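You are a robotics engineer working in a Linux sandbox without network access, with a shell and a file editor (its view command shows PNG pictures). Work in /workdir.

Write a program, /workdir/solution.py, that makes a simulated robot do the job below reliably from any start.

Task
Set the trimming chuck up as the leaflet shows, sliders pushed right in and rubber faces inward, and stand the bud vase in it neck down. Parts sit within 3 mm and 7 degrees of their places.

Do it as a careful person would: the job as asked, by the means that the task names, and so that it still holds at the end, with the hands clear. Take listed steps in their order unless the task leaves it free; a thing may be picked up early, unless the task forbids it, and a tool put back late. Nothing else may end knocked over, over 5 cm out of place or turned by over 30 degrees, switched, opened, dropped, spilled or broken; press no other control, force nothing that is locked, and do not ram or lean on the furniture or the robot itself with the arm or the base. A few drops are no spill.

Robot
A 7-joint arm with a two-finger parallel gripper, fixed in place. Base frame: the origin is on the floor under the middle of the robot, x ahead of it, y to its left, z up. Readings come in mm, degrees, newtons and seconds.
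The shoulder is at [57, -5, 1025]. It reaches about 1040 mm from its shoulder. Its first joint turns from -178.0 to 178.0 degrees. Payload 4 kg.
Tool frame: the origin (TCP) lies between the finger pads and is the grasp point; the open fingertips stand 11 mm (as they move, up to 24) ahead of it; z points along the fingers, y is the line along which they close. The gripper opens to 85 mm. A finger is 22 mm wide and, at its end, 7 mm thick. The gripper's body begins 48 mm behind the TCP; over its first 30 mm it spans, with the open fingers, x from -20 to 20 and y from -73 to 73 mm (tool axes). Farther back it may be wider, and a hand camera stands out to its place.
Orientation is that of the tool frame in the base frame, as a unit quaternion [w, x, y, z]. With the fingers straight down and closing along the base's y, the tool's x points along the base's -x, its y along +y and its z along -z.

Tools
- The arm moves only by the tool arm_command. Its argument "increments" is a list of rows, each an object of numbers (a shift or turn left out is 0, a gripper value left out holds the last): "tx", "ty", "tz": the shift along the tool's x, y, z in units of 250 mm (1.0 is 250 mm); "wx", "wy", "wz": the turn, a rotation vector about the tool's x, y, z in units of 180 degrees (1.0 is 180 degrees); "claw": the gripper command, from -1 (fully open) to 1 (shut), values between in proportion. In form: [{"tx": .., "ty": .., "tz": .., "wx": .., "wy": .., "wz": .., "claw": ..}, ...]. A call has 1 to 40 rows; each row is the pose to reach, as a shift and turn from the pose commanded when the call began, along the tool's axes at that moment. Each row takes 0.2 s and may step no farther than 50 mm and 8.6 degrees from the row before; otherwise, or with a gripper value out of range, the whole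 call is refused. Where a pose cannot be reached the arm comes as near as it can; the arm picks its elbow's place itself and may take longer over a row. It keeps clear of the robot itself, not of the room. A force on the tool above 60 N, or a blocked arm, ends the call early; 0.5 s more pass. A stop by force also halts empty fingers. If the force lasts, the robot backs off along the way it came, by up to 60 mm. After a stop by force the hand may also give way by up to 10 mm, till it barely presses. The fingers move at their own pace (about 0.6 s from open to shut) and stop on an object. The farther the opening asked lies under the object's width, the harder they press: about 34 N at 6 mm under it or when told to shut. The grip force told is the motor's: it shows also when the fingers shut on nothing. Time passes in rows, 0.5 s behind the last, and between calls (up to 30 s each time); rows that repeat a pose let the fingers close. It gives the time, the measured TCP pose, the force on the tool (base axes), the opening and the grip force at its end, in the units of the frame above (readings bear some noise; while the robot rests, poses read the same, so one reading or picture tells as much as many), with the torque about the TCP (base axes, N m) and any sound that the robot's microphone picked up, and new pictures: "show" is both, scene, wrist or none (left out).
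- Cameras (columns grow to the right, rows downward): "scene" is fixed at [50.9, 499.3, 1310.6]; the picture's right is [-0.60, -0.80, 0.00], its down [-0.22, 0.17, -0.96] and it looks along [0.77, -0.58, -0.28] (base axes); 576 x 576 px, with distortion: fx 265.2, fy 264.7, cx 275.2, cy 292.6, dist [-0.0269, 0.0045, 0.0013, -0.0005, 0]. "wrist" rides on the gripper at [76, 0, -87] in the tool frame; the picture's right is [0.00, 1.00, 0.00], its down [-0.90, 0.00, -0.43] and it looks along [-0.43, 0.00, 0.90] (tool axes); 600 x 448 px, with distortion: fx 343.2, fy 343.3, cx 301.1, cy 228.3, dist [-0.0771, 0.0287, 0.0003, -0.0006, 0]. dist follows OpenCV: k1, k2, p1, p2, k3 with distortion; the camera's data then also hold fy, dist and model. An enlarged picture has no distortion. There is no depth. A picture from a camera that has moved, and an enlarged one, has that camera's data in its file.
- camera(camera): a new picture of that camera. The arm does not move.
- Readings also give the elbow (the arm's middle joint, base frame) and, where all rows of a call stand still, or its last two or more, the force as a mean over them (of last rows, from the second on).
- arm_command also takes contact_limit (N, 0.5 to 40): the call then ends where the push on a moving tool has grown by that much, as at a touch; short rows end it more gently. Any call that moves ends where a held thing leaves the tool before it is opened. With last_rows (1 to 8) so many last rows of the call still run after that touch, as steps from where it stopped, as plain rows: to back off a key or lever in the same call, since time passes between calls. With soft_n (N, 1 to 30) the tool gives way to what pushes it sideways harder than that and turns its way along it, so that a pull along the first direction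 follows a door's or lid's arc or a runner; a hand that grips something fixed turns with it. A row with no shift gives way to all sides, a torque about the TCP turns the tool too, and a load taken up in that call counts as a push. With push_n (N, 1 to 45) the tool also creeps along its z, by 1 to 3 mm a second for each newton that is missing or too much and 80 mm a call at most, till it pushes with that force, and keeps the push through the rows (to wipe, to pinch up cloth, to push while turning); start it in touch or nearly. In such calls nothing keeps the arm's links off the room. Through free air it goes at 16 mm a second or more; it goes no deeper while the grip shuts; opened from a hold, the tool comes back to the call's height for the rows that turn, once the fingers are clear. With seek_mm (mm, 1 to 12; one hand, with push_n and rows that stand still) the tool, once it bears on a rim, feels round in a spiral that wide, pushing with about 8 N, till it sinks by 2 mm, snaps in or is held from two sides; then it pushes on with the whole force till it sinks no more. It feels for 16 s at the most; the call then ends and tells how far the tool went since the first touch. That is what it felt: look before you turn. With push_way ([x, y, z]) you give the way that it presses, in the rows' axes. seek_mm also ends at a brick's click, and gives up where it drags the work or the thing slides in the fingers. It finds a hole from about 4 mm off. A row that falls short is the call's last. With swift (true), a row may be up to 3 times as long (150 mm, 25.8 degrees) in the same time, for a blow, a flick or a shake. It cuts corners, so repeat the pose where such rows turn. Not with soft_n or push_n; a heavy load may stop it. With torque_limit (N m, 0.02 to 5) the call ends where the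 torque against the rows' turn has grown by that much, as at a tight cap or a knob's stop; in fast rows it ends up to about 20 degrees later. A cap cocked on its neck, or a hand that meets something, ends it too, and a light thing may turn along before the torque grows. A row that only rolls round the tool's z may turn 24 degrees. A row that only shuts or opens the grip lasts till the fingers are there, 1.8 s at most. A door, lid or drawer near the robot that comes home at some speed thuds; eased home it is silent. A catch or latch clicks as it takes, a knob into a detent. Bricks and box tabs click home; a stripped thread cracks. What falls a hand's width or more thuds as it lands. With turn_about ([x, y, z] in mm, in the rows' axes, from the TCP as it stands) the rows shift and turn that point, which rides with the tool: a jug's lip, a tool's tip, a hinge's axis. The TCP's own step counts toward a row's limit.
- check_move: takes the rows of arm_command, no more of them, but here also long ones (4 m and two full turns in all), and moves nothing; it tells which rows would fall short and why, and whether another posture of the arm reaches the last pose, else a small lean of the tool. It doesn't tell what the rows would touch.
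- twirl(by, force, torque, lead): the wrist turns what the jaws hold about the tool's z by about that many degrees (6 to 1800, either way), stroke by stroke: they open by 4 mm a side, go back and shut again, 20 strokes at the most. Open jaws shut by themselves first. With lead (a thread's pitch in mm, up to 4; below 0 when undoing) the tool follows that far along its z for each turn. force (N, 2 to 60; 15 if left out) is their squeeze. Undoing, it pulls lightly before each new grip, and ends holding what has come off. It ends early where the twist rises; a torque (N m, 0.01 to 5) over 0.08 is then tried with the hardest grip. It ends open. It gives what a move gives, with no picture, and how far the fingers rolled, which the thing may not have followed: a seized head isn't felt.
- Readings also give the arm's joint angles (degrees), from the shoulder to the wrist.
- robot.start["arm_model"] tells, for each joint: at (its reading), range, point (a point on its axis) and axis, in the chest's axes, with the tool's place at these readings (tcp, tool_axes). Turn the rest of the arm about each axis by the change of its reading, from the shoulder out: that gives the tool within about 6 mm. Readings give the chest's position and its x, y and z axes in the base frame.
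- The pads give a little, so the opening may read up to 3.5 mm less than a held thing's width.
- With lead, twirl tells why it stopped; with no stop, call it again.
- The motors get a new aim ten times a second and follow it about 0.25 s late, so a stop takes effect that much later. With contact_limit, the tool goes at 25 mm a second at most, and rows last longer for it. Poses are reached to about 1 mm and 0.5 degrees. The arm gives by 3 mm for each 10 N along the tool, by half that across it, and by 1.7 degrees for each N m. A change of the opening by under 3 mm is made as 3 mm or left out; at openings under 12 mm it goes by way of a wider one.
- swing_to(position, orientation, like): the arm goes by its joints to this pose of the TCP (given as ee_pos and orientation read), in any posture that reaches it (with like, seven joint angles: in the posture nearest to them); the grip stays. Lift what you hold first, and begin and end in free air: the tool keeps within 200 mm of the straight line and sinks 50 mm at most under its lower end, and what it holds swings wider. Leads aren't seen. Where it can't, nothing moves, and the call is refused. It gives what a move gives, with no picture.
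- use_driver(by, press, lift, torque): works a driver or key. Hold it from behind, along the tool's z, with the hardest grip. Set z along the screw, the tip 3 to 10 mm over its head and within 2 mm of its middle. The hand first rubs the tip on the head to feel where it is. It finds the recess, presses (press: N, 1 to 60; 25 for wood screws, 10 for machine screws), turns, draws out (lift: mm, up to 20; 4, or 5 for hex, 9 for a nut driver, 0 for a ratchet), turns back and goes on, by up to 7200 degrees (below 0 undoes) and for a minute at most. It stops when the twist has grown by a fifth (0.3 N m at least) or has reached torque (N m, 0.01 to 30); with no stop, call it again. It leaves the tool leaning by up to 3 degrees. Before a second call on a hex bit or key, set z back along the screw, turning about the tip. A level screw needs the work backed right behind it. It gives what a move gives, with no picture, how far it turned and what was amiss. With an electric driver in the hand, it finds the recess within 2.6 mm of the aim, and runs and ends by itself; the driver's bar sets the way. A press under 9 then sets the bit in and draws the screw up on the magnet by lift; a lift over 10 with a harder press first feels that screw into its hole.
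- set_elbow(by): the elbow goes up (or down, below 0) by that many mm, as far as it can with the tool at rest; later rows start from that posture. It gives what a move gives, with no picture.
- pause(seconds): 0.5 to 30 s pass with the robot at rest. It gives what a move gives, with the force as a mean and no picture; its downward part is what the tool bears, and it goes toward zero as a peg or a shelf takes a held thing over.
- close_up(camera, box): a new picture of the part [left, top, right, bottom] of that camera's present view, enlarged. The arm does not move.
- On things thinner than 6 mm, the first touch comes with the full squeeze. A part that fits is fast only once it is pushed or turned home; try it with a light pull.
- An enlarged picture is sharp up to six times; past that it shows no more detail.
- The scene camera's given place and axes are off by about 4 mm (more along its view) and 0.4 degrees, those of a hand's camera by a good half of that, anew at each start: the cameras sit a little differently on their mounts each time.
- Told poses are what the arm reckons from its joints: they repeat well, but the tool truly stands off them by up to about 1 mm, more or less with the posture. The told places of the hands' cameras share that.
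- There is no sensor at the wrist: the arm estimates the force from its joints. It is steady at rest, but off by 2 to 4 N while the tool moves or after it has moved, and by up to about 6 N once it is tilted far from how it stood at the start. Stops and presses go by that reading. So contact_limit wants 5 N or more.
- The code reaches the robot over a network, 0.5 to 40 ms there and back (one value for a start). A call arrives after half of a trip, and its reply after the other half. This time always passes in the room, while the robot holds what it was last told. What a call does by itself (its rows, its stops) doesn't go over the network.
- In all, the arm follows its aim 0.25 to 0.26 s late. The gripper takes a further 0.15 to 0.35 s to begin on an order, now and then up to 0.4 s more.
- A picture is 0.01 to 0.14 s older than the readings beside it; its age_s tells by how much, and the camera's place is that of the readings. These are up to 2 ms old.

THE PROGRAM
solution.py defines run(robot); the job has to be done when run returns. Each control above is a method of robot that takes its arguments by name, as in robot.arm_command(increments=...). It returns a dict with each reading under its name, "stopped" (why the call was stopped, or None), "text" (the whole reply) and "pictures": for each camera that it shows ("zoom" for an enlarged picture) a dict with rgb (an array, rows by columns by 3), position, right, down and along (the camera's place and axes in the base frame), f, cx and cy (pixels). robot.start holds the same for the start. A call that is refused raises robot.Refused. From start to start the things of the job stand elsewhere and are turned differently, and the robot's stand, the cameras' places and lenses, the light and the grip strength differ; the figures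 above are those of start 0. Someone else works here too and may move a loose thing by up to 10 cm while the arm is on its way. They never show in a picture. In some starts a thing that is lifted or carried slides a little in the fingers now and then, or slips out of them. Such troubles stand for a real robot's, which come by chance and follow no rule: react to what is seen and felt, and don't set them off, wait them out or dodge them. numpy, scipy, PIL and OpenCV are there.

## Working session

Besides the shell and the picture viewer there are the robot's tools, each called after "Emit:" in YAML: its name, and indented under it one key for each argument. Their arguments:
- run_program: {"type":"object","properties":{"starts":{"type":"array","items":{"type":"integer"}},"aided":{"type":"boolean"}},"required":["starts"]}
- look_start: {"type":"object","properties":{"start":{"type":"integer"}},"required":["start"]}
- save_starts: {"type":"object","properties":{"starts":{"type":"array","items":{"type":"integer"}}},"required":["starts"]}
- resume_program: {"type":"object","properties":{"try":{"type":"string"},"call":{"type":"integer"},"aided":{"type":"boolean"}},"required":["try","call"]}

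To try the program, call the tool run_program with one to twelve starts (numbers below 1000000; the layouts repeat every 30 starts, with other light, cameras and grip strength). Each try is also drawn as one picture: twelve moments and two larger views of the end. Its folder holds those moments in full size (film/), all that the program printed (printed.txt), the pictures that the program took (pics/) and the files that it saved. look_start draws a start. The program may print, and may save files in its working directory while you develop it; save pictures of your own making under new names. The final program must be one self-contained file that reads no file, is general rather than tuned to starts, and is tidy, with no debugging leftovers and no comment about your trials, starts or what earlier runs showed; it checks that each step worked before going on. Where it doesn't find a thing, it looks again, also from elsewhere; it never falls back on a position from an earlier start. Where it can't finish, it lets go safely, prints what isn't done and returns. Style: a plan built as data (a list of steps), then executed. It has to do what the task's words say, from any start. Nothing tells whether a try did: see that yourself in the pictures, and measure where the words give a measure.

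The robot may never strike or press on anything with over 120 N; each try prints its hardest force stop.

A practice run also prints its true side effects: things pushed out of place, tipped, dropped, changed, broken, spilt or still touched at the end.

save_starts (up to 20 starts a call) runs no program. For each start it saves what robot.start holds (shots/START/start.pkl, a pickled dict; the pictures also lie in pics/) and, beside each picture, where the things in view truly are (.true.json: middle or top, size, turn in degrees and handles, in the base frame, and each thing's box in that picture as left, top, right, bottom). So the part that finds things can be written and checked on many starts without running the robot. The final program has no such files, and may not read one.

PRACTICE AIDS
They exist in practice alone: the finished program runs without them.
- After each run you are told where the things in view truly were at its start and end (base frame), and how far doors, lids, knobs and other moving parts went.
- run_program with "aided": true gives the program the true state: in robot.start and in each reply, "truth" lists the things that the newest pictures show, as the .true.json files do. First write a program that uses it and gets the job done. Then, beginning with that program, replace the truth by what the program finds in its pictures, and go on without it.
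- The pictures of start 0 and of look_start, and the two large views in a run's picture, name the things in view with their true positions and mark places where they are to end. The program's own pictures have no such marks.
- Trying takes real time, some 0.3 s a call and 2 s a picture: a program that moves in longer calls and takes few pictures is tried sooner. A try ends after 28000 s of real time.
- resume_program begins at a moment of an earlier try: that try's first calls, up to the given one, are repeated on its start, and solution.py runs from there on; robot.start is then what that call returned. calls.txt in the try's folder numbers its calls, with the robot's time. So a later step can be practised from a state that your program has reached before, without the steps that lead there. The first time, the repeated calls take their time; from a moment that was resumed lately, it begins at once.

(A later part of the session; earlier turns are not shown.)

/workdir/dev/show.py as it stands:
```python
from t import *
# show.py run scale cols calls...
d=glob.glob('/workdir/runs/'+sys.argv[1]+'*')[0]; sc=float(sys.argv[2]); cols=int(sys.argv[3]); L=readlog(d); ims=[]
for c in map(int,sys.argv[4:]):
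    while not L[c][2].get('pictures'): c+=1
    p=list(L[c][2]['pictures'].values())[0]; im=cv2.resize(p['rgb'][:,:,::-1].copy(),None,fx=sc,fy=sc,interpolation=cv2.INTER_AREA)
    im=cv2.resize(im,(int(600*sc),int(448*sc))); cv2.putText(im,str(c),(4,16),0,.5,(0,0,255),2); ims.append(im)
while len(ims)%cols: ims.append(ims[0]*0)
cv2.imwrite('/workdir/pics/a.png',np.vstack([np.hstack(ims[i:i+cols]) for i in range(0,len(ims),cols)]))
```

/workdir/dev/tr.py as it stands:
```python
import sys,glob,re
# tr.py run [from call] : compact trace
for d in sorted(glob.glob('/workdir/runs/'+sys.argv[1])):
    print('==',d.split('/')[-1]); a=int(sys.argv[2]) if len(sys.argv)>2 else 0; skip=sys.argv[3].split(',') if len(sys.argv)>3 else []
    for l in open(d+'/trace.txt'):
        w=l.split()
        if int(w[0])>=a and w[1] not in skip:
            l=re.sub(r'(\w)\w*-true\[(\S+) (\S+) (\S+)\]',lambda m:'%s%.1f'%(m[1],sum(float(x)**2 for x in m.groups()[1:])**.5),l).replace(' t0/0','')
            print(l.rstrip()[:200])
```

```bash
cd /workdir; sed -n 1,330p dev/src/8_job.py
```

```text
# ------------------------------------------------------------------------------------------ job

SURVEY_HEIGHT = 1120.0
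ELBOW_UP = [0, 20, 0, 70, 0, 90, 0]
# Bearing, distance and pitch of the hand for pictures of the whole bench.
SURVEY = [(-14, 470, 20), (-14, 540, 35), (12, 540, 35), (12, 470, 20), (38, 470, 20), (38, 540, 35)]
WIDER_SURVEY = [(62, 540, 35), (62, 470, 20), (25, 600, 42), (0, 600, 42), (0, 420, 8), (-38, 470, 20), (-38, 540, 35)]
# Yaw and lean of the hand for pictures of one thing.
PLATE_VIEWS, PART_VIEWS, BLOCK_VIEWS = [(0, 35), (90, 0), (0, -15), (-90, 0)], [(0, 40), (90, 0), (-90, 0)], [(0, 30)]
NUDGES = [(0, 0), (0, 0), (0, 0.9), (0, -0.9), (1.4, 0), (-1.4, 0), (0, 1.8), (0, -1.8)]
PARTS = {SLIDER: 3, ROD: 3, JAW: 3, VASE: 1}
# How far a part in its place may be shifted and turned; a jaw sags inward on its rod.
PLAY = {SLIDER: (3, 0.5, 0.3, 0.2, 0.3, 1), ROD: (0.3, 0.3, 0.3, 0.7, 0.7, 1), JAW: (1.5, 1.5, 0.3, 0.7, 0.5, 1),
        VASE: (2, 2, 0.5, 0.5, 0.5, 0.01)}
JAW_SAG = turn(y=-4.5)
CHUCK = np.vstack([PLATE.corners, box(-60, 60, -60, 60, 0, 115)])


class Job:
    """What is known of the bench, and the actions on it."""

    def __init__(self, robot):
        self.arm = Arm(robot)
        self.plate = self.block = self.ground = self.bare = self.top = None
        self.region = np.zeros(GRID_SIZE[::-1], bool)
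        self.earlier = []       # views of the bench before the first rod is moved
        self.loose = []         # parts that lie about
        self.fitted = {}        # (shape, slot): pose on the plate, in the plate's frame
        self.held = None        # the part in the fingers, with its pose in the tool frame
        self.grasp = None       # how it was meant to be held
        self.width = 0          # and how wide it is there
        self.failed = []        # hand poses at which a grip or a fitting was begun and not finished

    # what is where

    @property
    def level(self):
        return self.plate.pose[2, 3]

    def on_plate(self, shape, pose):
        return Thing(shape, self.plate.pose @ pose)

    def assembly(self):
        return [self.on_plate(shape, pose) for (shape, _), pose in self.fitted.items()]

    def things(self, without=None):
        known = [self.plate] + [self.block] * (self.block is not None) + self.assembly() + self.loose
        return [t for t in known if without is None or t.shape is not without.shape or norm(t.middle - without.middle) > 1]

    def space(self, without=None):
        return Space(self.ground, self.things(without), self.failed)

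    def strays(self):
        """The loose parts that lie on the plate or lean on it, the highest first."""
        strays = [thing for thing in self.loose if norm((thing.middle - self.plate.middle)[:2]) < PLATE_RADIUS + 10]
        return sorted(strays, key=lambda thing: -thing.summit[2])

    def doubtful(self, thing):
        """Whether a grip has failed where this part is seen."""
        return any(norm((thing.middle - pose[:3, 3])[:2]) < 30 for pose in self.failed)

    def carried(self):
        return Thing(self.held.shape, self.arm.pose @ self.held.pose)

    def in_place(self, shape, slot):
        return (shape, slot) in self.fitted and seated(shape, slot, self.fitted[shape, slot])

    def place_for(self, shape, slot):
        """Where to lower a part: a slider into its slot's mouth, a jaw onto its rod as that leans."""
        if shape is SLIDER:
            return seat(SLIDER, slot) @ shift(SLOT_MOUTH - SLOT_HOME)
        if shape is JAW:
            off = apply(self.fitted[ROD, slot], (0, 0, 70)) - apply(seat(ROD, slot), (0, 0, 70))
            return shift(*off[:2]) @ seat(JAW, slot)
        return seat(shape, slot)

    # moving

    def travel(self, goal):
        if self.ground is None:
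            return self.arm.follow([within_reach(pose) for pose in between(self.arm.aim, goal) + [goal]])
        load = np.zeros((0, 3))
        if self.held:
            load = apply(self.held.pose, np.vstack([self.held.shape.corners, self.held.shape.points[::4]]))
        else:
            self.arm.keep_elbow_up(self.arm.aim[2, 3] > self.level + 200)
        self.arm.follow(self.space().route(self.arm.aim, goal, self.arm.gap, load))
        self.check_hold()

    def rise(self, height):
        self.arm.follow([within_reach(pose) for pose in between(self.arm.aim, shift(z=height) @ self.arm.aim, 30)])

    def check_hold(self):
        if self.held and self.arm.gap < self.width - 4:
            raise Trouble(f'the {self.held.shape.name} is no longer in the fingers')

    # looking

    def sweep(self, stations):
        views = []
        for bearing, distance, pitch in stations:
            self.travel(turn(z=bearing) @ shift(distance, 0, SURVEY_HEIGHT) @ DOWN @ turn(y=pitch))
            views.append(self.arm.picture())
        return views

    def views_of(self, points, stations):
        """Enlarged pictures of these points from several sides."""
        views, middle, space = [], (points.min(0) + points.max(0)) / 2, self.space()
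        for yaw, lean in stations:
            leans = sorted(range(-20, 60, 5), key=lambda other: abs(other - lean))
            poses = (looking_at(middle, 330, yaw, other) for other in leans)
            pose = next((pose for pose in poses if space.site_cost(pose, 70, 0) < np.inf), None)
            if pose is not None:
                self.travel(pose)
                views.append(self.arm.close_up(points))
        return views

    def map_obstacles(self, views, close=()):
        """Notes the heights of what is not part of the job, and the region where parts may lie."""
        self.bare, self.top = table_top(views, self.plate)
        leaflets = leaflet_heights(views, self.level, self.top, [thing for thing in self.loose if thing.shape is VASE])
        others = other_heights(views, close, self.level, self.top, self.things())
        self.ground = np.float32(self.level) + np.where(leaflets > 0, leaflets, others)
        self.region |= self.top & (leaflets == 0) & (norm(CELL_PLACES - self.plate.middle[:2], axis=2) < 480)

    def survey(self):
        """Finds the plate, what is on it, the loose parts and the obstacles."""
        known = self.plate
        self.arm.grip(85)
        views = self.sweep(SURVEY)
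        if known is None:
            self.arm.camera.balance(views)
        levels = range(660, 821, 10) if known is None else [self.level]
        plate = find_plate(views, levels)
        if plate is None:
            views += self.sweep(WIDER_SURVEY)
            plate = find_plate(views, levels)
        if plate is None:
            raise Trouble('the chuck plate is not in sight')
        outward = (plate.middle - SHOULDER if known is None else known.pose[:3, 0])
        self.plate = Thing(PLATE, max((plate.pose @ like for like in PLATE.likes), key=lambda pose: pose[:3, 0] @ outward))
        self.map_obstacles(views)
        close = self.views_of(apply(self.plate.pose, CHUCK), PLATE_VIEWS)
        for _ in range(3 if known is None else 0):
            self.plate = calibrate(views + close, self.plate)
        self.inspect(close)
        if not self.gather(views, close):
            views += self.sweep(WIDER_SURVEY)
            self.gather(views, close)
        self.map_obstacles(views, close)
        trace('survey', self.level, *self.things())

    def gather(self, views, close):
        """Finds the loose parts; tells whether all that are needed were found."""
        self.loose, self.block = [], None
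        self.map_obstacles(views)

        def missing(shape):
            return max(0, PARTS[shape] - sum(thing.shape is shape for thing in self.things()))

        self.block = next(iter(find_standing(views, BLOCK, 1, self.level, self.region, self.things())), None)
        if self.block and missing(ROD):
            near = self.views_of(apply(self.block.pose, box(-65, 65, -30, 30, 0, 80)), BLOCK_VIEWS) or views
            self.block = refine(near, self.block, (3, 1.5))
            rods = [Thing(ROD, self.block.pose @ hole) for hole in BLOCK_HOLES]
            trace('rods', np.array([10 * support(near, ROD, rod.pose, [self.block]) for rod in rods]))
            self.loose = [rod for rod in rods if support(near, ROD, rod.pose, [self.block]) > 0.6]
        for shape in filter(missing, (SLIDER, JAW, VASE)):
            standing = find_standing(views, shape, missing(shape), self.level, self.region, self.things())
            self.loose += [thing for thing in standing if not self.doubtful(thing)]
        for view in views + close:
            view.compare(self.earlier, self.level + PLATE_TOP)
        for shape in filter(missing, (VASE, JAW, SLIDER, ROD)):
            for thing in self.find_fallen(views, close, shape, missing(shape)):
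                pose = inv(self.plate.pose) @ thing.pose
                slot = next((slot for slot in range(PARTS[shape]) if seated(shape, slot, pose)), None)
                if slot is None:
                    self.loose.append(thing)
                else:
                    self.fitted[shape, slot] = seat(shape, slot)
        return not any(map(missing, PARTS))

    def find_fallen(self, views, close, shape, count):
        """Up to count parts that have come to lie in any way; the views taken to check them are added to close."""
        others, scored = self.things(), []
        for guesses in guess_fallen(views + close[:len(PLATE_VIEWS)], shape, count + 3, self.plate, self.region, others):
            points = np.vstack([apply(guess.pose, shape.corners) for guess, _ in guesses])
            near = self.views_of(np.vstack([points - 25, points + 25]), PART_VIEWS)
            close += near
            score, thing = closest_fit(near or views, guesses, others)
            trace('closer', len(near), score, thing)
            if all(norm(thing.middle - other.middle) > 9 for other in others if other.shape is shape):
                scored.append((score, thing))
            if len(distinct(scored, count, 0.78)) == count:
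                break
        return distinct(scored, count, 0.65)

    def measure(self, views, shape, slot):
        """Fits a part to its place, a slider anywhere along its slot; gives a score and its pose on the plate."""
        pose, others = seat(shape, slot) @ (JAW_SAG if shape is JAW else np.eye(4)), [self.plate] + self.assembly()
        others += [self.on_plate(SLIDER, seat(SLIDER, slot))] * (shape is ROD)
        ignored = screens(views, others)
        if shape is SLIDER:
            pose = max((pose @ shift(x) for x in range(0, 56, 2)),
                       key=lambda pose: overlap(views, self.on_plate(SLIDER_HEAD, pose), ignored))
        thing = self.on_plate(shape, pose)
        thing = refine(views, thing, (2.5, 1.5, 1), others, PLAY[shape], thing.pose)
        if shape is SLIDER:
            ignored = [screen | (view.cover([thing]) > view.cover([Thing(SLIDER_HEAD, thing.pose)]))
                       for view, screen in zip(views, ignored)]
        return likeness(views, thing, others, ignored), inv(self.plate.pose) @ thing.pose

    def inspect(self, views):
        """Finds out, from the top down, which parts are on the plate."""
        self.plate, expected, self.fitted = refine(views, self.plate, (4, 2, 1), self.assembly()), self.fitted, {}
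        for shape, slot in [(VASE, 0)] + list(product((JAW, ROD, SLIDER), range(3))):
            score, pose = self.measure(views, shape, slot)
            trace('inspect', shape.name, slot, score, apply(inv(seat(shape, slot)) @ pose, shape.middle) - shape.middle, rotvec(inv(seat(shape, slot)) @ pose)) if score > 0.35 else 0
            if score > (0.48 if (shape, slot) in expected else 0.62):
                self.fitted[shape, slot] = pose
            elif (JAW, slot) in self.fitted:
                self.fitted[shape, slot] = seat(shape, slot)

    def look_again(self, thing):
        """A close look at a part before it is taken; gives it as it lies now."""
        shape, others = thing.shape, [o for o in self.things(thing) if norm(o.middle - thing.middle) < 150]
        in_block = shape is ROD and self.block is not None and thing.upright and norm(thing.middle - self.block.middle) < 60
        around = apply(self.block.pose, BLOCK.corners) if in_block else thing.middle + box(*(-1, 1) * 3) * (shape.radius * 0.6 + 8)
        views = [self.arm.close_up(np.vstack([around, apply(thing.pose, shape.corners)]))]
        if in_block:
            block = refine(views, self.block, (5, 3, 1.5, 1), [o for o in self.loose if o.shape is ROD])
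            thing = Thing(ROD, block.pose @ inv(self.block.pose) @ thing.pose)
            thing = refine(views, thing, (1, 0.7), [block], (0.3, 0.3, 0.01, 0.01, 0.01, 0.5))
            score = min(support(views, ROD, thing.pose, [block]), overlap(views, block))
        else:
            thing = refine(views, thing, (4, 2, 1, 0.7), others, (5, 5, 0.3, 0.05, 0.05, 10))
            score = likeness(views, thing, others)
        trace('look', score, thing)
        if score < 0.55:
            raise Trouble(f'the {shape.name} is not where it was seen')
        return thing

    def look_at_hold(self, lifted=True):
        """Finds how the part sits in the fingers: off to a side when just gripped, maybe slid down once lifted."""
        start, tool = self.carried(), self.arm.pose
        views = [self.arm.close_up(np.vstack([apply(shift(z=up) @ start.pose, start.shape.corners) for up in (3, -8)]))]
        level = np.cross(tool[:3, 1], (0, 0, 1))
        level /= norm(level)
        pivot = frame(np.c_[level, tool[:3, 1], np.cross(level, tool[:3, 1])], apply(tool, (0, 0, 12)))
        for swing in (1, 0.1):      # a tilt too small to be sure of counts as none
            spread = (0.2, 1, 4, 0.1, swing, 0.2) if lifted else (1.5, 1.5, 0.05, 0.1, 0.1, 0.2)
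            fits = [refine(views, Thing(start.shape, shift(z=-down) @ start.pose), (3, 1.5, 0.7), (), spread, pivot)
                    for down in ((0, 3, 6, 9, 12) if lifted else (0,))]
            scores = [support(views, fit.shape, fit.pose) - 0.01 * norm(fit.middle - start.middle) for fit in fits]
            best = fits[np.argmax(scores)]
            if not lifted or apart(best.pose, start.pose)[1] > 1.5:
                break
        trace('hold' if lifted else 'ref', max(scores), (best.middle - start.middle) @ pivot[:3, :3], rotvec(inv(tool) @ best.pose @ inv(self.held.pose))[1], best)
        if max(scores) < 0.45:
            raise Trouble(f'the {start.shape.name} does not sit well in the fingers')
        self.held = Thing(start.shape, inv(tool) @ best.pose)

    def look_at_plate(self):
        """Measures the plate from where the hand is; gives the picture."""
        others = self.assembly() + ([self.carried()] if self.held else [])
        views = [self.arm.close_up(apply(self.plate.pose, CHUCK))]
        plate = refine(views, self.plate, (4, 2, 1), others, (5, 5, 0.3, 0.01, 0.01, 3))
        score = support(views, PLATE, plate.pose, others)
        trace('plate', score, plate.middle - self.plate.middle, rotvec(inv(self.plate.pose) @ plate.pose)[2])
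        if score < 0.5:
            raise Trouble('the plate is not where it was seen')
        self.plate = plate
        return views

    def confirm(self, shape, slot):
        """Checks that the part just let go is in its place: from here, and if in doubt from all sides."""
        self.fitted.pop((shape, slot), None)
        score, pose = self.measure(self.look_at_plate(), shape, slot)
        trace('confirm', slot, score, apply(inv(seat(shape, slot)) @ pose, shape.middle) - shape.middle, rotvec(inv(seat(shape, slot)) @ pose), self.on_plate(shape, pose))
        if score > 0.62 and seated(shape, slot, pose):
            self.fitted[shape, slot] = pose
        else:
            self.inspect(self.views_of(apply(self.plate.pose, CHUCK), PLATE_VIEWS))
        if not self.in_place(shape, slot):
            raise Trouble(f'the {shape.name} is not seen in its place')

    # choosing

    def parks(self, space, shape, rests):
        """The poses in which a part may be set down on a free patch of the table."""
        spot = space.parking(shape, self.bare, self.level, self.plate.middle)
        return [Thing(shape, spot @ yaw @ rest) for rest in rests for yaw in yaws(12)]

    def placing_costs(self, space, goal, grasps):
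        costs = space.sites(goal, grasps, VASE_HOVER if goal.shape is VASE else PLACE_HOVER)[0]
        if goal.shape is SLIDER:
            home = Thing(SLIDER, goal.pose @ shift(SLOT_HOME - SLOT_MOUTH))
            costs = np.maximum(costs, space.sites(home, grasps, PLACE_HOVER)[0])
        return costs

    def choose(self, parts, goal):
        """The best way to bring one of these parts to the goal, if need be by way of the table."""
        shape, grasps, space = goal.shape, grasps_of(goal.shape), self.space(parts[0] if len(parts) == 1 else None)
        own = np.array([grasp.cost for grasp in grasps])
        picks = [self.space(part).sites(part, grasps, PICK_HOVER) for part in parts]
        taking = np.array([costs for costs, _ in picks]) + own
        direct = onward = self.placing_costs(space, goal, grasps)
        parks, parking = [], np.zeros((0, len(grasps)))
        if (taking + direct).min() > 6:
            parks = self.parks(space, shape, shape.rests)
            sites = np.array([space.sites(park, grasps, PICK_HOVER)[0] for park in parks])
            for _ in range(3):
                parking = sites + (sites + own + onward).min(1, keepdims=True) + 2
                onward = np.minimum(direct, parking.min(0))
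        if (taking + onward).min() == np.inf:
            return self.way_out(parts)
        part, grasp = np.unravel_index((taking + onward).argmin(), taking.shape)
        park = parks[parking[:, grasp].argmin()] if onward[grasp] < direct[grasp] else None
        trace('choose', parts[part].middle, 'cost', taking[part, grasp], onward[grasp], 'width', grasps[grasp].width, 'lean', np.degrees(np.arccos(np.clip(-grasps[grasp].pose[2, 2], -1, 1))), park and park.middle)
        return Move(Thing(shape, picks[part][1][grasp]), grasps[grasp], park is None, park)

    def way_out(self, parts):
        """Any grip by which a hemmed-in part can be brought into the open; None if there is none."""
        best = np.inf, None
        for part in parts:
            space = self.space(part)
            options = [*product([part.pose], rough_grasps(part)),
                       *product([part.pose @ like for like in part.shape.likes], grasps_of(part.shape))]
            for pose, grasp in options:
                cost = grasp.cost + space.site_cost(pose @ grasp.pose, grasp.width, PICK_HOVER)
```

```bash
cd /workdir; sed -n 331,600p dev/src/8_job.py; cat dev/build.py; cat dev/ed.py
```

```text
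                if cost < best[0]:
                    best = cost, Move(Thing(part.shape, pose), grasp, False)
        trace('way out', best[0], best[1] and best[1].grasp.width, best[1] and best[1].grasp.cost)
        return best[1] if best[0] < 7 else None

    def pose_for(self, goals, hover):
        """Of the goals for the held part, and their like poses, the one that suits the hand best."""
        space, grasp = self.space(), self.grasp
        options = [(goal.pose @ like, 2.0 * (not goal.upright)) for goal in goals for like in goal.shape.likes]
        for room in (FINGER_ROOM, 0, -20):
            costs = [cost + space.site_cost(pose @ grasp.pose, grasp.width, hover, room)
                     + 0.002 * apart(pose @ grasp.pose, self.arm.aim)[1] for pose, cost in options]
            if min(costs) < np.inf:
                return options[np.argmin(costs)][0]
        raise Trouble(f'the {self.held.shape.name} cannot be set down with this grip')

    # handling

    def take(self, thing, grasp):
        """Grips a part, after a close look at it."""
        arm, shape = self.arm, thing.shape
        self.failed.append(thing.pose @ grasp.pose)
        arm.grip(grasp.width + OPENING)
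        self.travel(shift(z=PICK_HOVER) @ thing.pose @ grasp.pose)
        hand = self.look_again(thing).pose @ grasp.pose
        arm.go(shift(z=PICK_HOVER - 10) @ hand)
        for _ in range(2):
            if arm.aim[2, 3] > hand[2, 3] + 1:
                arm.feel((0, 0, hand[2, 3] - arm.aim[2, 3]), 7)
        if arm.aim[2, 3] > hand[2, 3] + 3:
            raise Trouble(f'the fingers met something on their way to the {shape.name}')
        arm.grip(0)
        trace('gripped', arm.gap, arm.pose[:3, 3] - hand[:3, 3])
        if not min(shape.holds[0][1], grasp.width) - 3.5 < arm.gap < grasp.width + 3.5:
            raise Trouble(f'the fingers missed the {shape.name}')
        self.failed.pop()
        self.loose = [other for other in self.loose if other in self.things(thing)]
        slip = (hand[:3, 3] - arm.pose[:3, 3]) @ hand[:3, :3] * (1, 0, 1)
        self.held, self.grasp, self.width = Thing(shape, shift(*slip) @ inv(grasp.pose)), grasp, round(arm.gap)

    def lower(self, pose):
        """Lowers the held part to a pose, till it bears; tells whether it got there."""
        hand = pose @ inv(self.held.pose)
        self.arm.go(shift(z=self.arm.aim[2, 3] - hand[2, 3] - 4) @ hand)
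        touched = self.arm.feel((0, 0, hand[2, 3] - 14 - self.arm.aim[2, 3]), 7)
        self.check_hold()
        trace('lowered', touched, self.arm.pose[:3, 3] - hand[:3, 3])
        return touched and abs(self.arm.pose[2, 3] - hand[2, 3]) < 7

    def let_go(self):
        self.arm.grip(self.width + OPENING)
        self.held = None
        self.rise(PICK_HOVER)

    def set_aside(self, park=None):
        """Sets the held part down on the table: so that it lies still if the grip allows, else as it is turned."""
        shape, space = self.held.shape, self.space()
        try:
            pose = self.pose_for([park] if park else self.parks(space, shape, shape.rests), PICK_HOVER)
        except Trouble:
            pose = self.pose_for(self.parks(space, shape, [shape.laid(frame(self.carried().pose[:3, :3]))]), PICK_HOVER)
        self.travel(shift(z=PLACE_HOVER) @ pose @ inv(self.held.pose))
        if not self.arm.feel((0, 0, -PLACE_HOVER - 20), 7):
            raise Trouble(f'the {shape.name} does not bear on the table')
        self.loose.append(Thing(shape, pose))
        self.let_go()

    def lift(self, parts, move):
        """Takes up a part as chosen; where no grip was found, draws one of the parts into the open instead."""
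        if move is None:
            self.drag_out(parts)
            raise Trouble(f'a {parts[0].shape.name} was hemmed in and had to be drawn out')
        self.take(move.thing, move.grasp)
        if move.direct:
            self.look_at_hold(lifted=False)
        self.rise(PICK_HOVER)
        self.check_hold()

    def fetch(self, shape, place):
        """Takes a part so that it can go to a place on the plate; one that has strayed onto the plate goes first."""
        parts = [part for part in self.strays() if part.shape is shape][:1] or [part for part in self.loose if part.shape is shape]
        if not parts:
            raise Trouble(f'no loose {shape.name} is in sight')
        for _ in range(5):
            move = self.choose(parts, self.on_plate(shape, place))
            self.lift(parts, move)
            if move.direct:
                return
            self.set_aside(move.park)
            parts = self.loose[-1:]
        raise Trouble(f'no good grip on the {shape.name} was found')

    def clear_plate(self, needed):
        """Takes away what has strayed onto the plate and is not the part needed next."""
        strays = self.strays()[:1]
        if strays and strays[0].shape is not needed:
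            self.lift(strays, self.way_out(strays))
            self.set_aside()
            raise Trouble(f'a {strays[0].shape.name} was in the way on the plate')

    def insert(self, place):
        """Lowers the held part to a place on the plate, looking anew whenever it sticks."""
        shape = self.held.shape
        hover = shift(z=VASE_HOVER if shape is VASE else PLACE_HOVER)
        like = inv(self.plate.pose @ place) @ self.pose_for([self.on_plate(shape, place)], hover[2, 3])
        self.failed.append(self.plate.pose @ place @ like @ inv(self.held.pose))
        self.travel(hover @ self.failed[-1])
        for nudge in NUDGES:
            for _ in range(3):
                self.look_at_plate()
                self.look_at_hold()
                above = hover @ self.plate.pose @ place @ like @ inv(self.held.pose)
                if max(apart(above, self.arm.aim)) < 5:
                    break
                self.arm.go(above)
            if self.lower(self.plate.pose @ place @ shift(*nudge) @ like):
                self.failed.pop()
                return
            self.rise(above[2, 3] - self.arm.aim[2, 3])
        raise Trouble(f'the {shape.name} does not go into its place')

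    def push_home(self, slot):
        """Pushes the held slider along its slot till it meets the hub."""
        home = self.plate.pose @ seat(SLIDER, slot)
        outward = home[:3, 0]

        def way_left():
            return (self.carried().middle - home[:3, 3]) @ outward

        for easing in ((0, 0, 1.0), (3, 0.7, 0.5), (3, -1.4, 0.5), (3, 0.7, -1.5)):
            self.arm.go(shift(*home[:3, :3] @ easing) @ self.arm.aim)
            self.arm.feel(-outward * (way_left() + 6), 8)
            trace('pushed', way_left())
            if way_left() < 3:
                break
        strained = (self.arm.pose[:3, 3] - self.arm.aim[:3, 3]) @ outward
        self.arm.go(shift(*outward * (strained - 1)) @ self.arm.aim)

    def shove(self, slot):
        """Pushes a slider that is already in its slot right in, with the shut fingers."""
        slider, space = self.on_plate(SLIDER, self.fitted[SLIDER, slot]), self.space()
        way = self.on_plate(SLIDER, seat(SLIDER, slot)).middle - slider.middle
        hands = [slider.pose @ pose for pose in shoves()]
        costs = [space.site_cost(hand, 0, PICK_HOVER) + strain(shift(*way) @ hand) for hand in hands]
        if min(costs) == np.inf:
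            raise Trouble('the slider cannot be reached in its slot')
        trace('shove', min(costs), way)
        self.arm.grip(0)
        self.travel(shift(z=PICK_HOVER) @ hands[np.argmin(costs)])
        if self.arm.feel((0, 0, -PICK_HOVER), 7):
            raise Trouble('the fingers met something on their way behind the slider')
        self.arm.feel(-slider.pose[:3, 0] * (norm(way) + 28), 8)
        self.arm.go(shift(*slider.pose[:3, 0] * 8) @ self.arm.aim)
        self.rise(PICK_HOVER)

    def drag_out(self, parts):
        """Draws one of some hemmed-in parts into the open, with the shut fingertips pressed lightly on its top."""
        cost, hand, way = min((self.space(part).drag(part, self.top) for part in parts), key=lambda drag: drag[0])
        if hand is None:
            raise Trouble(f'the {parts[0].shape.name} cannot be reached')
        trace('drag', cost, way, hand[:3, 2])
        self.arm.grip(0)
        self.travel(shift(z=PLACE_HOVER) @ hand)
        if self.arm.feel((0, 0, -PLACE_HOVER - 4), 5):
            self.arm.wipe(way, 6)

    def free_hand(self):
        """Sets down what is still held, and lifts the hand clear."""
        arm = self.arm
        if self.plate is None:
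            self.rise(SURVEY_HEIGHT - arm.aim[2, 3])
            return arm.swing(shift(480, 0, SURVEY_HEIGHT) @ DOWN, ELBOW_UP)
        if self.held and arm.gap < self.width - 4:
            self.held = None
        if not self.held and arm.gap > 3:
            arm.grip(arm.gap + 8)
        self.rise(np.clip(self.level + 240 - arm.aim[2, 3], 0, PICK_HOVER))
        if self.held:
            self.set_aside()

    # the steps

    def slide_in(self, shape, slot):
        """Lowers a slider into its slot's mouth and pushes it right in."""
        if (shape, slot) in self.fitted:
            return self.shove(slot)
        self.fetch(shape, self.place_for(shape, slot))
        self.insert(self.place_for(shape, slot))
        self.push_home(slot)
        self.let_go()

    def stand_rod(self, shape, slot):
        """Stands a rod in its slider; pictures taken beforehand help to find it, should it fall."""
        if not self.earlier:
            self.arm.grip(85)
            self.earlier = self.sweep(SURVEY) + self.views_of(apply(self.plate.pose, CHUCK), PLATE_VIEWS)
        self.set_on(shape, slot)

    def set_on(self, shape, slot):
        """Lowers a part into its place from above; one that sits there badly is taken off first."""
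        if (shape, slot) in self.fitted:
            self.loose.append(self.on_plate(shape, self.fitted.pop((shape, slot))))
        self.fetch(shape, self.place_for(shape, slot))
        self.insert(self.place_for(shape, slot))
        self.let_go()


# ----------------------------------------------------------------------------------------- plan

class Step(NamedTuple):
    words: str
    action: Callable
    part: Shape
    slot: int


PLAN = [
    *(Step(f'push slider {slot + 1} right in', Job.slide_in, SLIDER, slot) for slot in range(3)),
    *(Step(f'stand a rod in slider {slot + 1}', Job.stand_rod, ROD, slot) for slot in range(3)),
    *(Step(f'put a jaw on rod {slot + 1}, rubber face inward', Job.set_on, JAW, slot) for slot in range(3)),
    Step('stand the vase neck down between the jaws', Job.set_on, VASE, 0),
]
ROUNDS = 30         # each trouble starts a new round, with a new look at the whole bench
REPEATS = 6         # so many like troubles in a row end the job


def pending(job):
    return [step for step in PLAN if not job.in_place(step.part, step.slot)]


def work(job):
    """Looks at the bench, does the steps that are open, checking each, and looks at the result."""
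    job.free_hand()
    job.survey()
    for step in pending(job):
        trace('STEP', step.words)
        job.clear_plate(step.part)
        step.action(job, step.part, step.slot)
        job.confirm(step.part, step.slot)
    job.arm.grip(85)
    job.inspect(job.views_of(apply(job.plate.pose, CHUCK), PLATE_VIEWS))
    if pending(job):
        raise Trouble('not all parts are seen in their places')


def run(robot):
    job, troubles = Job(robot), []
    while len(troubles) < ROUNDS and troubles[-REPEATS:] != (troubles[-1:] or ['']) * REPEATS:
        try:
            work(job)
            print('Done: the chuck is set up and the vase stands in it.')
            return
        except (Trouble, robot.Refused) as trouble:
            print(f'Trouble: {trouble}.')
            trace('TROUBLE', trouble)
            troubles.append(str(trouble))
    try:
        job.free_hand()
    except (Trouble, robot.Refused) as trouble:
        print(f'The hand could not be freed: {trouble}.')
    print('Not done:', '; '.join(step.words for step in pending(job)))
import glob,sys,os
D=os.path.dirname(os.path.abspath(__file__))
def source(): return ''.join(open(f).read() for f in sorted(glob.glob(D+'/src/[1-9]_*.py'))).rstrip()+'\n'
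if __name__=='__main__':
    s=source()
    if 'final' not in sys.argv:
        s+=open(D+'/log.py').read()
        if len(sys.argv)>1: s+='DROPS = %r\n'%{(a.split(':')[0],int(a.split(':')[1])):float(a.split(':')[2]) for a in sys.argv[1:]}+open(D+'/drop.py').read()
    else: s=''.join(l for l in s.splitlines(True) if not l.strip().startswith('trace('))
    open(D+'/../solution.py','w').write(s); print(len(s.split('\n')),'lines')
import glob
def sub(old,new,count=1):
    fs=[f for f in glob.glob('/workdir/dev/src/[1-9]_*.py') if old in open(f).read()]
    assert len(fs)==1,(len(fs),old[:80]); s=open(fs[0]).read(); assert count!=1 or s.count(old)==1,(s.count(old),old[:80])
    open(fs[0],'w').write(s.replace(old,new))
def fn(name,new):
    """Replaces a function or method."""
    import re
    hit=[]
    for f in glob.glob('/workdir/dev/src/[1-9]_*.py'):
        s=open(f).read()
        for m in re.finditer(r'^( *)def %s\('%name,s,re.M): hit.append((f,s,m))
    assert len(hit)==1,(name,len(hit)); f,s,m=hit[0]; ind=len(m[1])
    lines=s[m.start():].split('\n'); n=1
    while n<len(lines) and (not lines[n].strip() or len(lines[n])-len(lines[n].lstrip())>ind): n+=1
    while not lines[n-1].strip(): n-=1
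    rest='\n'.join(lines[n:])
    open(f,'w').write(s[:m.start()]+(new.strip('\n')+'\n'+rest if new else rest.lstrip('\n')))
```

```bash
cd /workdir; cat dev/log.py dev/drop.py dev/t.py dev/st.py dev/g1.py; ls dev; ls runs | tail -20; python3 dev/tr.py 032_start4 | grep -n "hold\|lowered\|TROUBLE\|STEP" | sed -n 1,120p
```

```text
# ---- development wrapper (not part of the final program)
import pickle as _pk, traceback as _tb
_TR = []
def trace(*a):
    def f(x):
        if isinstance(x, Thing):
            name = {PLATE: 'chuck plate', SLIDER: 'chuck slider', ROD: 'square rod', JAW: 'chuck jaw', BLOCK: 'rod block', VASE: 'upturned bud vase'}[x.shape]
            T = [o for o in _ROBOT.truth if o['name'] == name]
            tilt = np.degrees(np.arccos(min(1, abs(x.pose[2, 2]))))
            if not T: return '%s@%s' % (name.split()[-1], f(x.middle))
            o = min(T, key=lambda o: norm(o['centre'] - x.middle))
            return '%s-true%s t%.0f/%.0f' % (name.split()[-1], f(x.middle - o['centre']), tilt, o['tilt'])
        if isinstance(x, np.ndarray): return '[' + ' '.join('%.1f' % v for v in x.ravel()) + ']'
        return '%.2f' % x if isinstance(x, (float, np.floating)) else str(x)
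    if not _TR: _TR.append(open('trace.txt', 'w'))
    _TR[0].write('%3d ' % _ROBOT.n + ' '.join(map(f, a)) + '\n'); _TR[0].flush()
class _Log:
    n = -1
    def __init__(s, robot):
        s._r = robot; s.start = robot.start; s.Refused = robot.Refused; s.f = open('log.pkl', 'wb'); s.last = robot.start
        s._put('start', {}, robot.start)
    def _put(s, name, kw, r):
        r = dict(r); s.last = r; s.n += 1
        if r.get('truth') or not s.n: s.truth = r.get('truth') or []
        if r.get('pictures'):
            r['pictures'] = {k: {**p, 'rgb': cv2.imencode('.png', p['rgb'])[1]} for k, p in r['pictures'].items()}
        _pk.dump((name, kw, r), s.f); s.f.flush()
    def __getattr__(s, name):
        def call(**kw):
            r = getattr(s._r, name)(**kw); s._put(name, kw, r); return r
        return call
_run = run
def run(robot):
    global _ROBOT
    if 'wrist' not in (robot.start.get('pictures') or {}): robot.start['pictures'] = robot.camera(camera='wrist')['pictures']
    _ROBOT = _Log(robot)
    _run(_ROBOT)
_vinit = View.__init__
def _vi(self, *a): _vinit(self, *a); self.call = _ROBOT.n
View.__init__ = _vi
_cf = closest_fit
def closest_fit(views, guesses, others):
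    with open('cases.pkl', 'ab') as f:
        _pk.dump(([v.call for v in views], [(g.shape.name, g.pose, s) for g, s in guesses], [(o.shape.name, o.pose) for o in others],
                  views[0].camera.offset, views[0].camera.gain), f)
    return _cf(views, guesses, others)
_sv = Job.survey
def _survey(self):
    _sv(self)
    with open('states.pkl', 'ab') as f:
        _pk.dump((_ROBOT.n, self.ground.astype(np.float16) if 0 else self.ground, self.top, self.bare, self.plate.pose, self.block and self.block.pose,
                  [(t.shape.name, t.pose) for t in self.loose], {(s.name, k): p for (s, k), p in self.fitted.items()}), f)
Job.survey = _survey

# ---- development: lets go of some parts in mid-carry, to practise the recovery
_travel = Job.travel
_seen = {}
def _dropping(self, goal):
    if self.held:
        name = self.held.shape.name; _seen[name] = _seen.get(name, 0) + 1
        share = DROPS.get((name, _seen[name]))
        if share is not None:
            load = apply(self.held.pose, np.vstack([self.held.shape.corners, self.held.shape.points[::4]]))
            rows = self.space().route(self.arm.aim, goal, self.arm.gap, load)
            way = np.array([norm((r[:3, 3] - goal[:3, 3])[:2]) for r in rows])
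            n = int(np.argmin(abs(way - (1 - share) * way[0]))) + 1
            self.arm.follow(rows[:n]); self.arm.grip(min(85, self.width + 8)); self.arm.grip(0)
            raise Trouble('practice drop of a ' + name)
    return _travel(self, goal)
Job.travel = _dropping
_push = Job.push_home
def _short(self, slot):
    if ('short', slot + 1) in DROPS and not _seen.get(('short', slot)):
        _seen['short', slot] = 1
        out = (self.plate.pose @ seat(SLIDER, slot))[:3, 0]
        self.arm.go(shift(z=1) @ self.arm.aim); return self.arm.feel(-out * DROPS['short', slot + 1], 8)
    return _push(self, slot)
Job.push_home = _short
import sys,os,pickle,glob,time
sys.path.insert(0,os.path.dirname(os.path.abspath(__file__)))
import build
open('/workdir/dev/sol.py','w').write(build.source())
from sol import *
import sol
from mont import mont
np.set_printoptions(suppress=True,linewidth=200,precision=2,legacy='1.25')
def readlog(d):
    L=[]
    with open(d+'/log.pkl','rb') as f:
        while True:
            try: n,kw,r=pickle.load(f)
            except (EOFError,pickle.UnpicklingError): break
            for p in (r.get('pictures') or {}).values(): p['rgb']=cv2.imdecode(p['rgb'],1)
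            L.append((n,kw,r))
    return L
def tool(r):
    w,x,y,z=r['orientation']; return frame(Rotation.from_quat([x,y,z,w]).as_matrix(),r['ee_pos'])
NAMES={'chuck plate':PLATE,'chuck slider':SLIDER,'square rod':ROD,'chuck jaw':JAW,'rod block':BLOCK,'upturned bud vase':VASE}
def true_things(T):
    out=[]
    for o in T:
        s=NAMES.get(o['name'])
        if s: out.append(Thing(s,shift(*o['centre'][:2],o['foot_top_z'][0])@turn(z=o['yaw']+(30 if s is PLATE else 0))))
    return out
def load(d):
    L=readlog(d); r=L[0][2]; cam=Camera(inv(tool(r))@picture_pose(r['pictures']['wrist'])); V=[]; truth={}; last=r
    for i,(n,kw,r) in enumerate(L):
        if 'ee_pos' in r: last=r
        for o in r.get('truth') or []: truth[(o['name'],*(np.array(o['centre'])//1))]=o
        if n in('camera','close_up'):
            v=View(r['pictures']['wrist' if n=='camera' else 'zoom'],tool(last),last['finger_gap'],cam); v.call=i; v.zoom=n=='close_up'; v.truth=r.get('truth'); V.append(v)
    T=[]
    for o in truth.values():
        if not any(q['name']==o['name'] and norm(np.subtract(q['centre'],o['centre']))<4 for q in T): T.append(o)
    return V,cam,T
def bgr(v): return np.clip(v.rgb[:,:,::-1],0,255).astype(np.uint8).copy()
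def draw(v,things,im=None,col=(255,0,255),sc=1):
    im=cv2.resize(bgr(v),None,fx=sc,fy=sc,interpolation=cv2.INTER_CUBIC) if im is None else im
    for t in things:
        P,_=v.visible(t.shape,t.pose,[o for o in things if o is not t])
        for u in v.project(apply(t.pose,P))[0]:
            u=(u+.5)*sc-.5; cv2.circle(im,(int(round(u[0])),int(round(u[1]))),0 if sc==1 and not getattr(v,"zoom",1) else 1,col,-1)
    return im
def maskim(v):
    im=np.full(v.rgb.shape,90,np.uint8)
    for k,c in dict(dark=(0,0,0),green=(0,150,0),pale=(255,255,0),wood=(0,255,255),orange=(0,100,255),blue=(255,0,0)).items(): im[v.masks[k]]=c
    im[~v.open]=im[~v.open]//2+np.array([100,0,100],np.uint8)
    return im
SURV=sorted(glob.glob('/workdir/runs/014_*'))

def _trace(*a):
    def f(x):
        if isinstance(x, np.ndarray): return '[' + ' '.join('%.1f' % v for v in x.ravel()) + ']'
        return '%.2f' % x if isinstance(x, (float, np.floating)) else str(x)
    if sol.VERB: print('   ',*map(f,a))
sol.trace=_trace; sol.VERB=True
class End(Exception): pass
class Replay:
    """Gives back the logged pictures in order, with the readings that went with them."""
    class Refused(Exception): pass
    def __init__(s,d): s.L=readlog(d); s.start=s.L[0][2]; s.i=0; s.last=s.start
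    def __getattr__(s,name):
        def call(**kw):
            if s.i+1>=len(s.L): raise End()
            if name in('camera','close_up'):
                while s.L[s.i+1][0] not in('camera','close_up'):
                    s.i+=1
                    if s.i+1>=len(s.L): raise End()
            elif s.L[s.i+1][0] in('camera','close_up'): return s.last
            s.i+=1; r=s.L[s.i][2]
            if 'ee_pos' in r: s.last=r
            return r
        return call
def offline(d):
    """A Job that has surveyed, from the first ten logged pictures."""
    V,cam,T=load(d); L=readlog(d)
    class R: start=L[0][2]
    job=Job(R); job.arm.camera=cam; job.arm.grip=lambda g:None; n=[0]
    def sweep(st): n[0]+=1; return V[:6] if n[0]==1 else []
    job.sweep=sweep; job.plate_views=lambda:V[6:10]; job.survey(); job.wider=n[0]>1
    return job,V,T
from t import *
SH={s.name:s for s in (PLATE,SLIDER,ROD,JAW,BLOCK,VASE)}
def state(run,call=0):
    f=open('/workdir/runs/'+run+'/states.pkl','rb')
    while True:
        n,ground,top,bare,plate,block,loose,fitted=pickle.load(f)
        if n>=call: break
    job=Job.__new__(Job); job.ground,job.top,job.bare=ground,top,bare; job.plate=Thing(PLATE,plate); job.block=None if block is None else Thing(BLOCK,block)
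    job.loose=[Thing(SH[a],p) for a,p in loose]; job.fitted={(SH[a],k):p for (a,k),p in fitted.items()}; job.failed=[]; job.held=None; job.slack=0
    return job
def explain(job,part,grasps=None,n=8):
    sp=job.space(part); R=[]
    for g in grasps or grasps_of(part.shape):
        for like in part.shape.likes:
            h=part.pose@like@g.pose
            if h[2,2]>-.3 or abs(h[2,1])>.5: continue
            f,p=(apply(h,x) for x in hand_skin(g.width,g.width+OPENING)); R.append((round(sp.headroom(sp.tight,f),1),round(sp.headroom(sp.fair,p),1),round(strain(h),1),g.width,round(g.cost,1),*h[:3,2].round(2),*h[:3,3].round()))
    for r in sorted(set(R),key=lambda r:-min(r[0],r[1]/2)+100*(r[2]==np.inf))[:n]: print(r)
    c=cells(part.middle).round().astype(int); w=np.s_[c[1]-60:c[1]+60,c[0]-60:c[0]+60]; ims=[]
    for h in (job.ground,sp.tight):
        im=cv2.applyColorMap(np.clip((h[w]-job.level)*2,0,255).astype(np.uint8),cv2.COLORMAP_JET); im=cv2.resize(im,None,fx=3,fy=3,interpolation=0)
        for cs,_ in part.shape.pieces:
            P=(cells(apply(part.pose,cs))-c+60.5)*3; cv2.polylines(im,[cv2.convexHull(P.astype(np.int32))],True,(255,255,255))
        ims.append(im[::-1])
    cv2.imwrite('/workdir/pics/a.png',np.hstack(ims))
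from rp import *
# g1.py run name a b: true places of a part over the calls
L=readlog('/workdir/runs/'+sys.argv[1]); last=None
for i,(n,kw,r) in enumerate(L):
    if int(sys.argv[3])<=i<=int(sys.argv[4]):
        for o in r.get('truth') or []:
            if sys.argv[2] in o['name'] and o['tilt']>3:
                k=(*np.round(o['centre']),round(o['yaw']),o['tilt'])
                if k!=last: print(i,k); last=k
arm0.py
b1.py
base.py
build.py
c1.py
calls.py
chk.py
colours.py
drop.py
ed.py
ev.py
f1.py
f2.py
f3.py
f4.py
f5.py
f6.py
f7.py
f8.py
g1.py
geo_hole.py
geo_parts.py
geo_plate.py
h1.py
h2.sh
hand_view.py
j1.py
k1.py
k2.py
k3.py
k4.py
log.py
mont.py
mv.py
n1.py
r1.py
r2.py
rp.py
s1.py
s2.py
s3.py
show.py
sol.py
src
src_bak_021
src_bak_027
st.py
t.py
t1.py
t2.py
t3.py
t4.py
tr.py
vf.py
vis.py
026_start0
026_start19
026_start3
027_start0
027_start12
027_start19
027_start5
028_start19
029_start19
030_start1
030_start14
030_start21
030_start7
031_start7
032_start10
032_start2
032_start4
032_start6
032_start8
032_start9
4: 26 STEP push slider 1 right in
9: 35 TROUBLE stopped in row 5: the held thing left the tool; the commanded pose is now the measured one
16: 66 STEP push slider 1 right in
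21: 77 TROUBLE practice drop of a slider
28:109 STEP push slider 1 right in
34:121 hold 0.78 [-0.2 -0.3 -2.8] 0.03 s0.8 t0/1
35:123 lowered True [-0.1 0.3 -0.7]
39:129 STEP push slider 2 right in
45:141 hold 0.87 [-0.2 0.0 -3.7] 0.01 s1.0 t0/1
46:143 lowered True [-0.3 -0.1 0.1]
50:149 STEP push slider 3 right in
66:205 TROUBLE no good grip on the slider was found
71:233 STEP push slider 3 right in
74:236 TROUBLE the slider is not where it was seen
84:270 STEP push slider 3 right in
96:305 hold 0.94 [-0.3 -0.4 -1.4] 0.03 s1.3 t0/2
97:307 lowered True [0.3 0.0 0.1]
101:313 STEP stand a rod in slider 1
107:346 hold 0.99 [-0.0 0.6 -0.3] 0.01 r1.1 t0/1
108:348 lowered True [0.1 0.2 -1.1]
111:351 STEP stand a rod in slider 2
116:362 TROUBLE practice drop of a rod
129:393 STEP stand a rod in slider 2
135:405 hold 0.87 [-0.0 -0.4 -0.2] 0.01 r1.4
136:407 lowered True [-0.3 -0.1 -0.2]
139:410 STEP stand a rod in slider 3
145:421 hold 0.96 [-0.0 -0.0 0.5] 0.02 r0.6
146:423 lowered True [-0.5 -0.1 0.3]
149:426 STEP put a jaw on rod 1, rubber face inward
155:437 hold 0.71 [-0.0 0.6 -10.7] 0.01 j0.6 t0/10
157:440 hold 0.83 [0.0 -0.1 0.1] 0.00 j1.3 t0/10
158:442 lowered True [0.1 -0.3 7.3]
160:445 hold 0.82 [0.0 -0.1 -0.1] -0.00 j1.0 t0/11
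161:447 lowered False [-0.3 -0.4 -14.9]
163:450 hold 0.83 [-0.0 0.2 0.2] 0.00 j0.9 t0/10
164:452 lowered False [0.1 -0.3 -14.7]
166:455 hold 0.81 [-0.1 0.2 -0.4] 0.01 j0.5 t0/10
167:457 lowered False [-0.4 0.1 -14.7]
169:460 hold 0.83 [-0.0 -0.2 0.0] 0.00 j1.0 t0/10
170:462 lowered False [-0.2 0.1 -14.5]
172:465 hold 0.83 [-0.0 0.0 0.2] 0.00 j0.9 t0/10
173:467 lowered False [-0.2 -0.4 -14.2]
175:470 hold 0.82 [-0.1 -0.1 -0.3] 0.01 j0.7 t0/10
176:472 lowered False [-0.3 -0.4 -15.1]
178:475 hold 0.83 [-0.0 -0.1 0.2] 0.01 j0.5 t0/10
179:477 lowered False [-0.3 -0.2 -14.2]
180:478 TROUBLE the jaw does not go into its place
181:482 TROUBLE practice drop of a jaw
194:513 STEP push slider 1 right in
198:525 TROUBLE a jaw was in the way on the plate
221:565 STEP push slider 1 right in
225:576 TROUBLE a rod was in the way on the plate
239:611 STEP push slider 1 right in
243:619 STEP stand a rod in slider 1
246:622 TROUBLE the rod is not where it was seen
269:662 STEP stand a rod in slider 1
275:674 hold 0.94 [-0.0 -0.4 -0.3] 0.01 r3.0 t0/180
276:676 lowered True [-0.2 0.6 -0.5]
279:679 STEP put a jaw on rod 1, rubber face inward
285:690 hold 0.58 [0.1 -1.2 -7.8] -0.01 j6.4 t0/13
287:693 hold 0.67 [0.0 -0.1 -1.0] -0.00 j5.8 t0/13
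288:695 lowered True [0.6 0.6 20.8]
290:698 hold 0.65 [0.0 -0.1 -0.5] -0.00 j5.3 t0/14
291:700 lowered True [0.5 -0.4 20.2]
293:703 hold 0.69 [0.0 0.2 -0.4] -0.00 j4.8 t0/13
294:705 lowered True [0.2 0.7 19.8]
296:708 hold 0.67 [0.0 0.1 0.9] -0.00 j5.4 t0/13
297:710 lowered True [0.0 0.4 12.4]
299:713 hold 0.67 [0.0 -0.2 -0.5] -0.00 j4.8 t0/13
300:715 lowered True [1.0 0.9 30.3]
302:718 hold 0.65 [0.0 0.1 -0.1] -0.00 j5.1 t0/13
303:720 lowered True [0.3 0.0 22.3]
305:723 hold 0.66 [-0.0 -0.1 -0.7] -0.00 j4.4 t0/13
306:725 lowered True [1.0 -0.3 21.6]
308:728 hold 0.67 [-0.1 0.4 -3.5] 0.01 j1.7 t0/13
309:730 lowered True [0.2 -0.2 18.1]
310:731 TROUBLE the jaw does not go into its place
335:778 STEP stand a rod in slider 1
341:789 hold 0.93 [0.0 -0.9 0.8] -0.02 r1.0 t0/1
342:791 lowered True [0.9 -0.3 0.9]
345:794 STEP put a jaw on rod 1, rubber face inward
351:806 hold 0.94 [-0.1 0.2 -1.7] 0.02 j1.8
352:808 lowered True [0.3 0.8 -1.0]
355:811 STEP put a jaw on rod 2, rubber face inward
361:823 hold 0.87 [-0.1 -0.3 -0.8] 0.00 j0.8
362:825 lowered True [0.9 0.6 -0.4]
365:828 STEP put a jaw on rod 3, rubber face inward
371:839 hold 0.94 [-0.1 -0.5 -1.5] 0.02 j2.0
372:841 lowered True [1.0 -0.1 -1.4]
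375:844 STEP stand the vase neck down between the jaws
380:855 TROUBLE practice drop of a vase
396:883 STEP stand the vase neck down between the jaws
402:894 hold 0.74 [0.1 0.4 -0.7] 0.01 v0.8
403:896 lowered True [0.2 -0.1 -0.3]
```

```bash
cd /workdir; python3 dev/tr.py 032_start4 426 | sed -n 1,14p; python3 dev/tr.py 032_start4 679 | sed -n 1,12p; python3 dev/show.py 032_start4 0.6 3 433 437 440 686 690 806
```

```text
== 032_start4
426 plate 0.81 [0.4 0.1 0.0] 0.05
426 confirm 2 0.69 [-0.3 -0.2 -0.0] [0.2 -0.1 0.1] r0.8
426 STEP put a jaw on rod 1, rubber face inward
426 choose [417.8 163.5 753.8] cost 0.11 1.10 width 22 lean 0.00 None
429 look 0.97 j0.4
432 gripped 22.00 [0.2 -0.0 -0.4]
433 ref 0.91 [0.5 -0.6 0.0] -0.01 j1.2
436 plate 0.78 [-0.7 -1.5 -0.6] 0.22
437 hold 0.71 [-0.0 0.6 -10.7] 0.01 j0.6 t0/10
439 plate 0.76 [-0.3 0.1 -0.4] -0.07
440 hold 0.83 [0.0 -0.1 0.1] 0.00 j1.3 t0/10
442 lowered True [0.1 -0.3 7.3]
444 plate 0.77 [0.2 0.0 -0.1] -0.03
== 032_start4
679 plate 0.84 [0.1 0.0 0.0] 0.02
679 confirm 0 0.90 [0.3 -0.5 -0.0] [0.6 -0.1 0.7] r1.4 t1/180
679 STEP put a jaw on rod 1, rubber face inward
679 choose [471.4 333.6 753.0] cost 0.00 1.86 width 22 lean 0.00 None
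682 look 0.96 j1.2
685 gripped 22.00 [-0.0 -0.4 -0.5]
686 ref 0.88 [0.2 0.1 0.0] 0.02 j1.4
689 plate 0.94 [1.0 -0.2 0.9] 0.09
690 hold 0.58 [0.1 -1.2 -7.8] -0.01 j6.4 t0/13
692 plate 0.97 [-0.1 0.0 0.2] 0.03
693 hold 0.67 [0.0 -0.1 -1.0] -0.00 j5.8 t0/13
```

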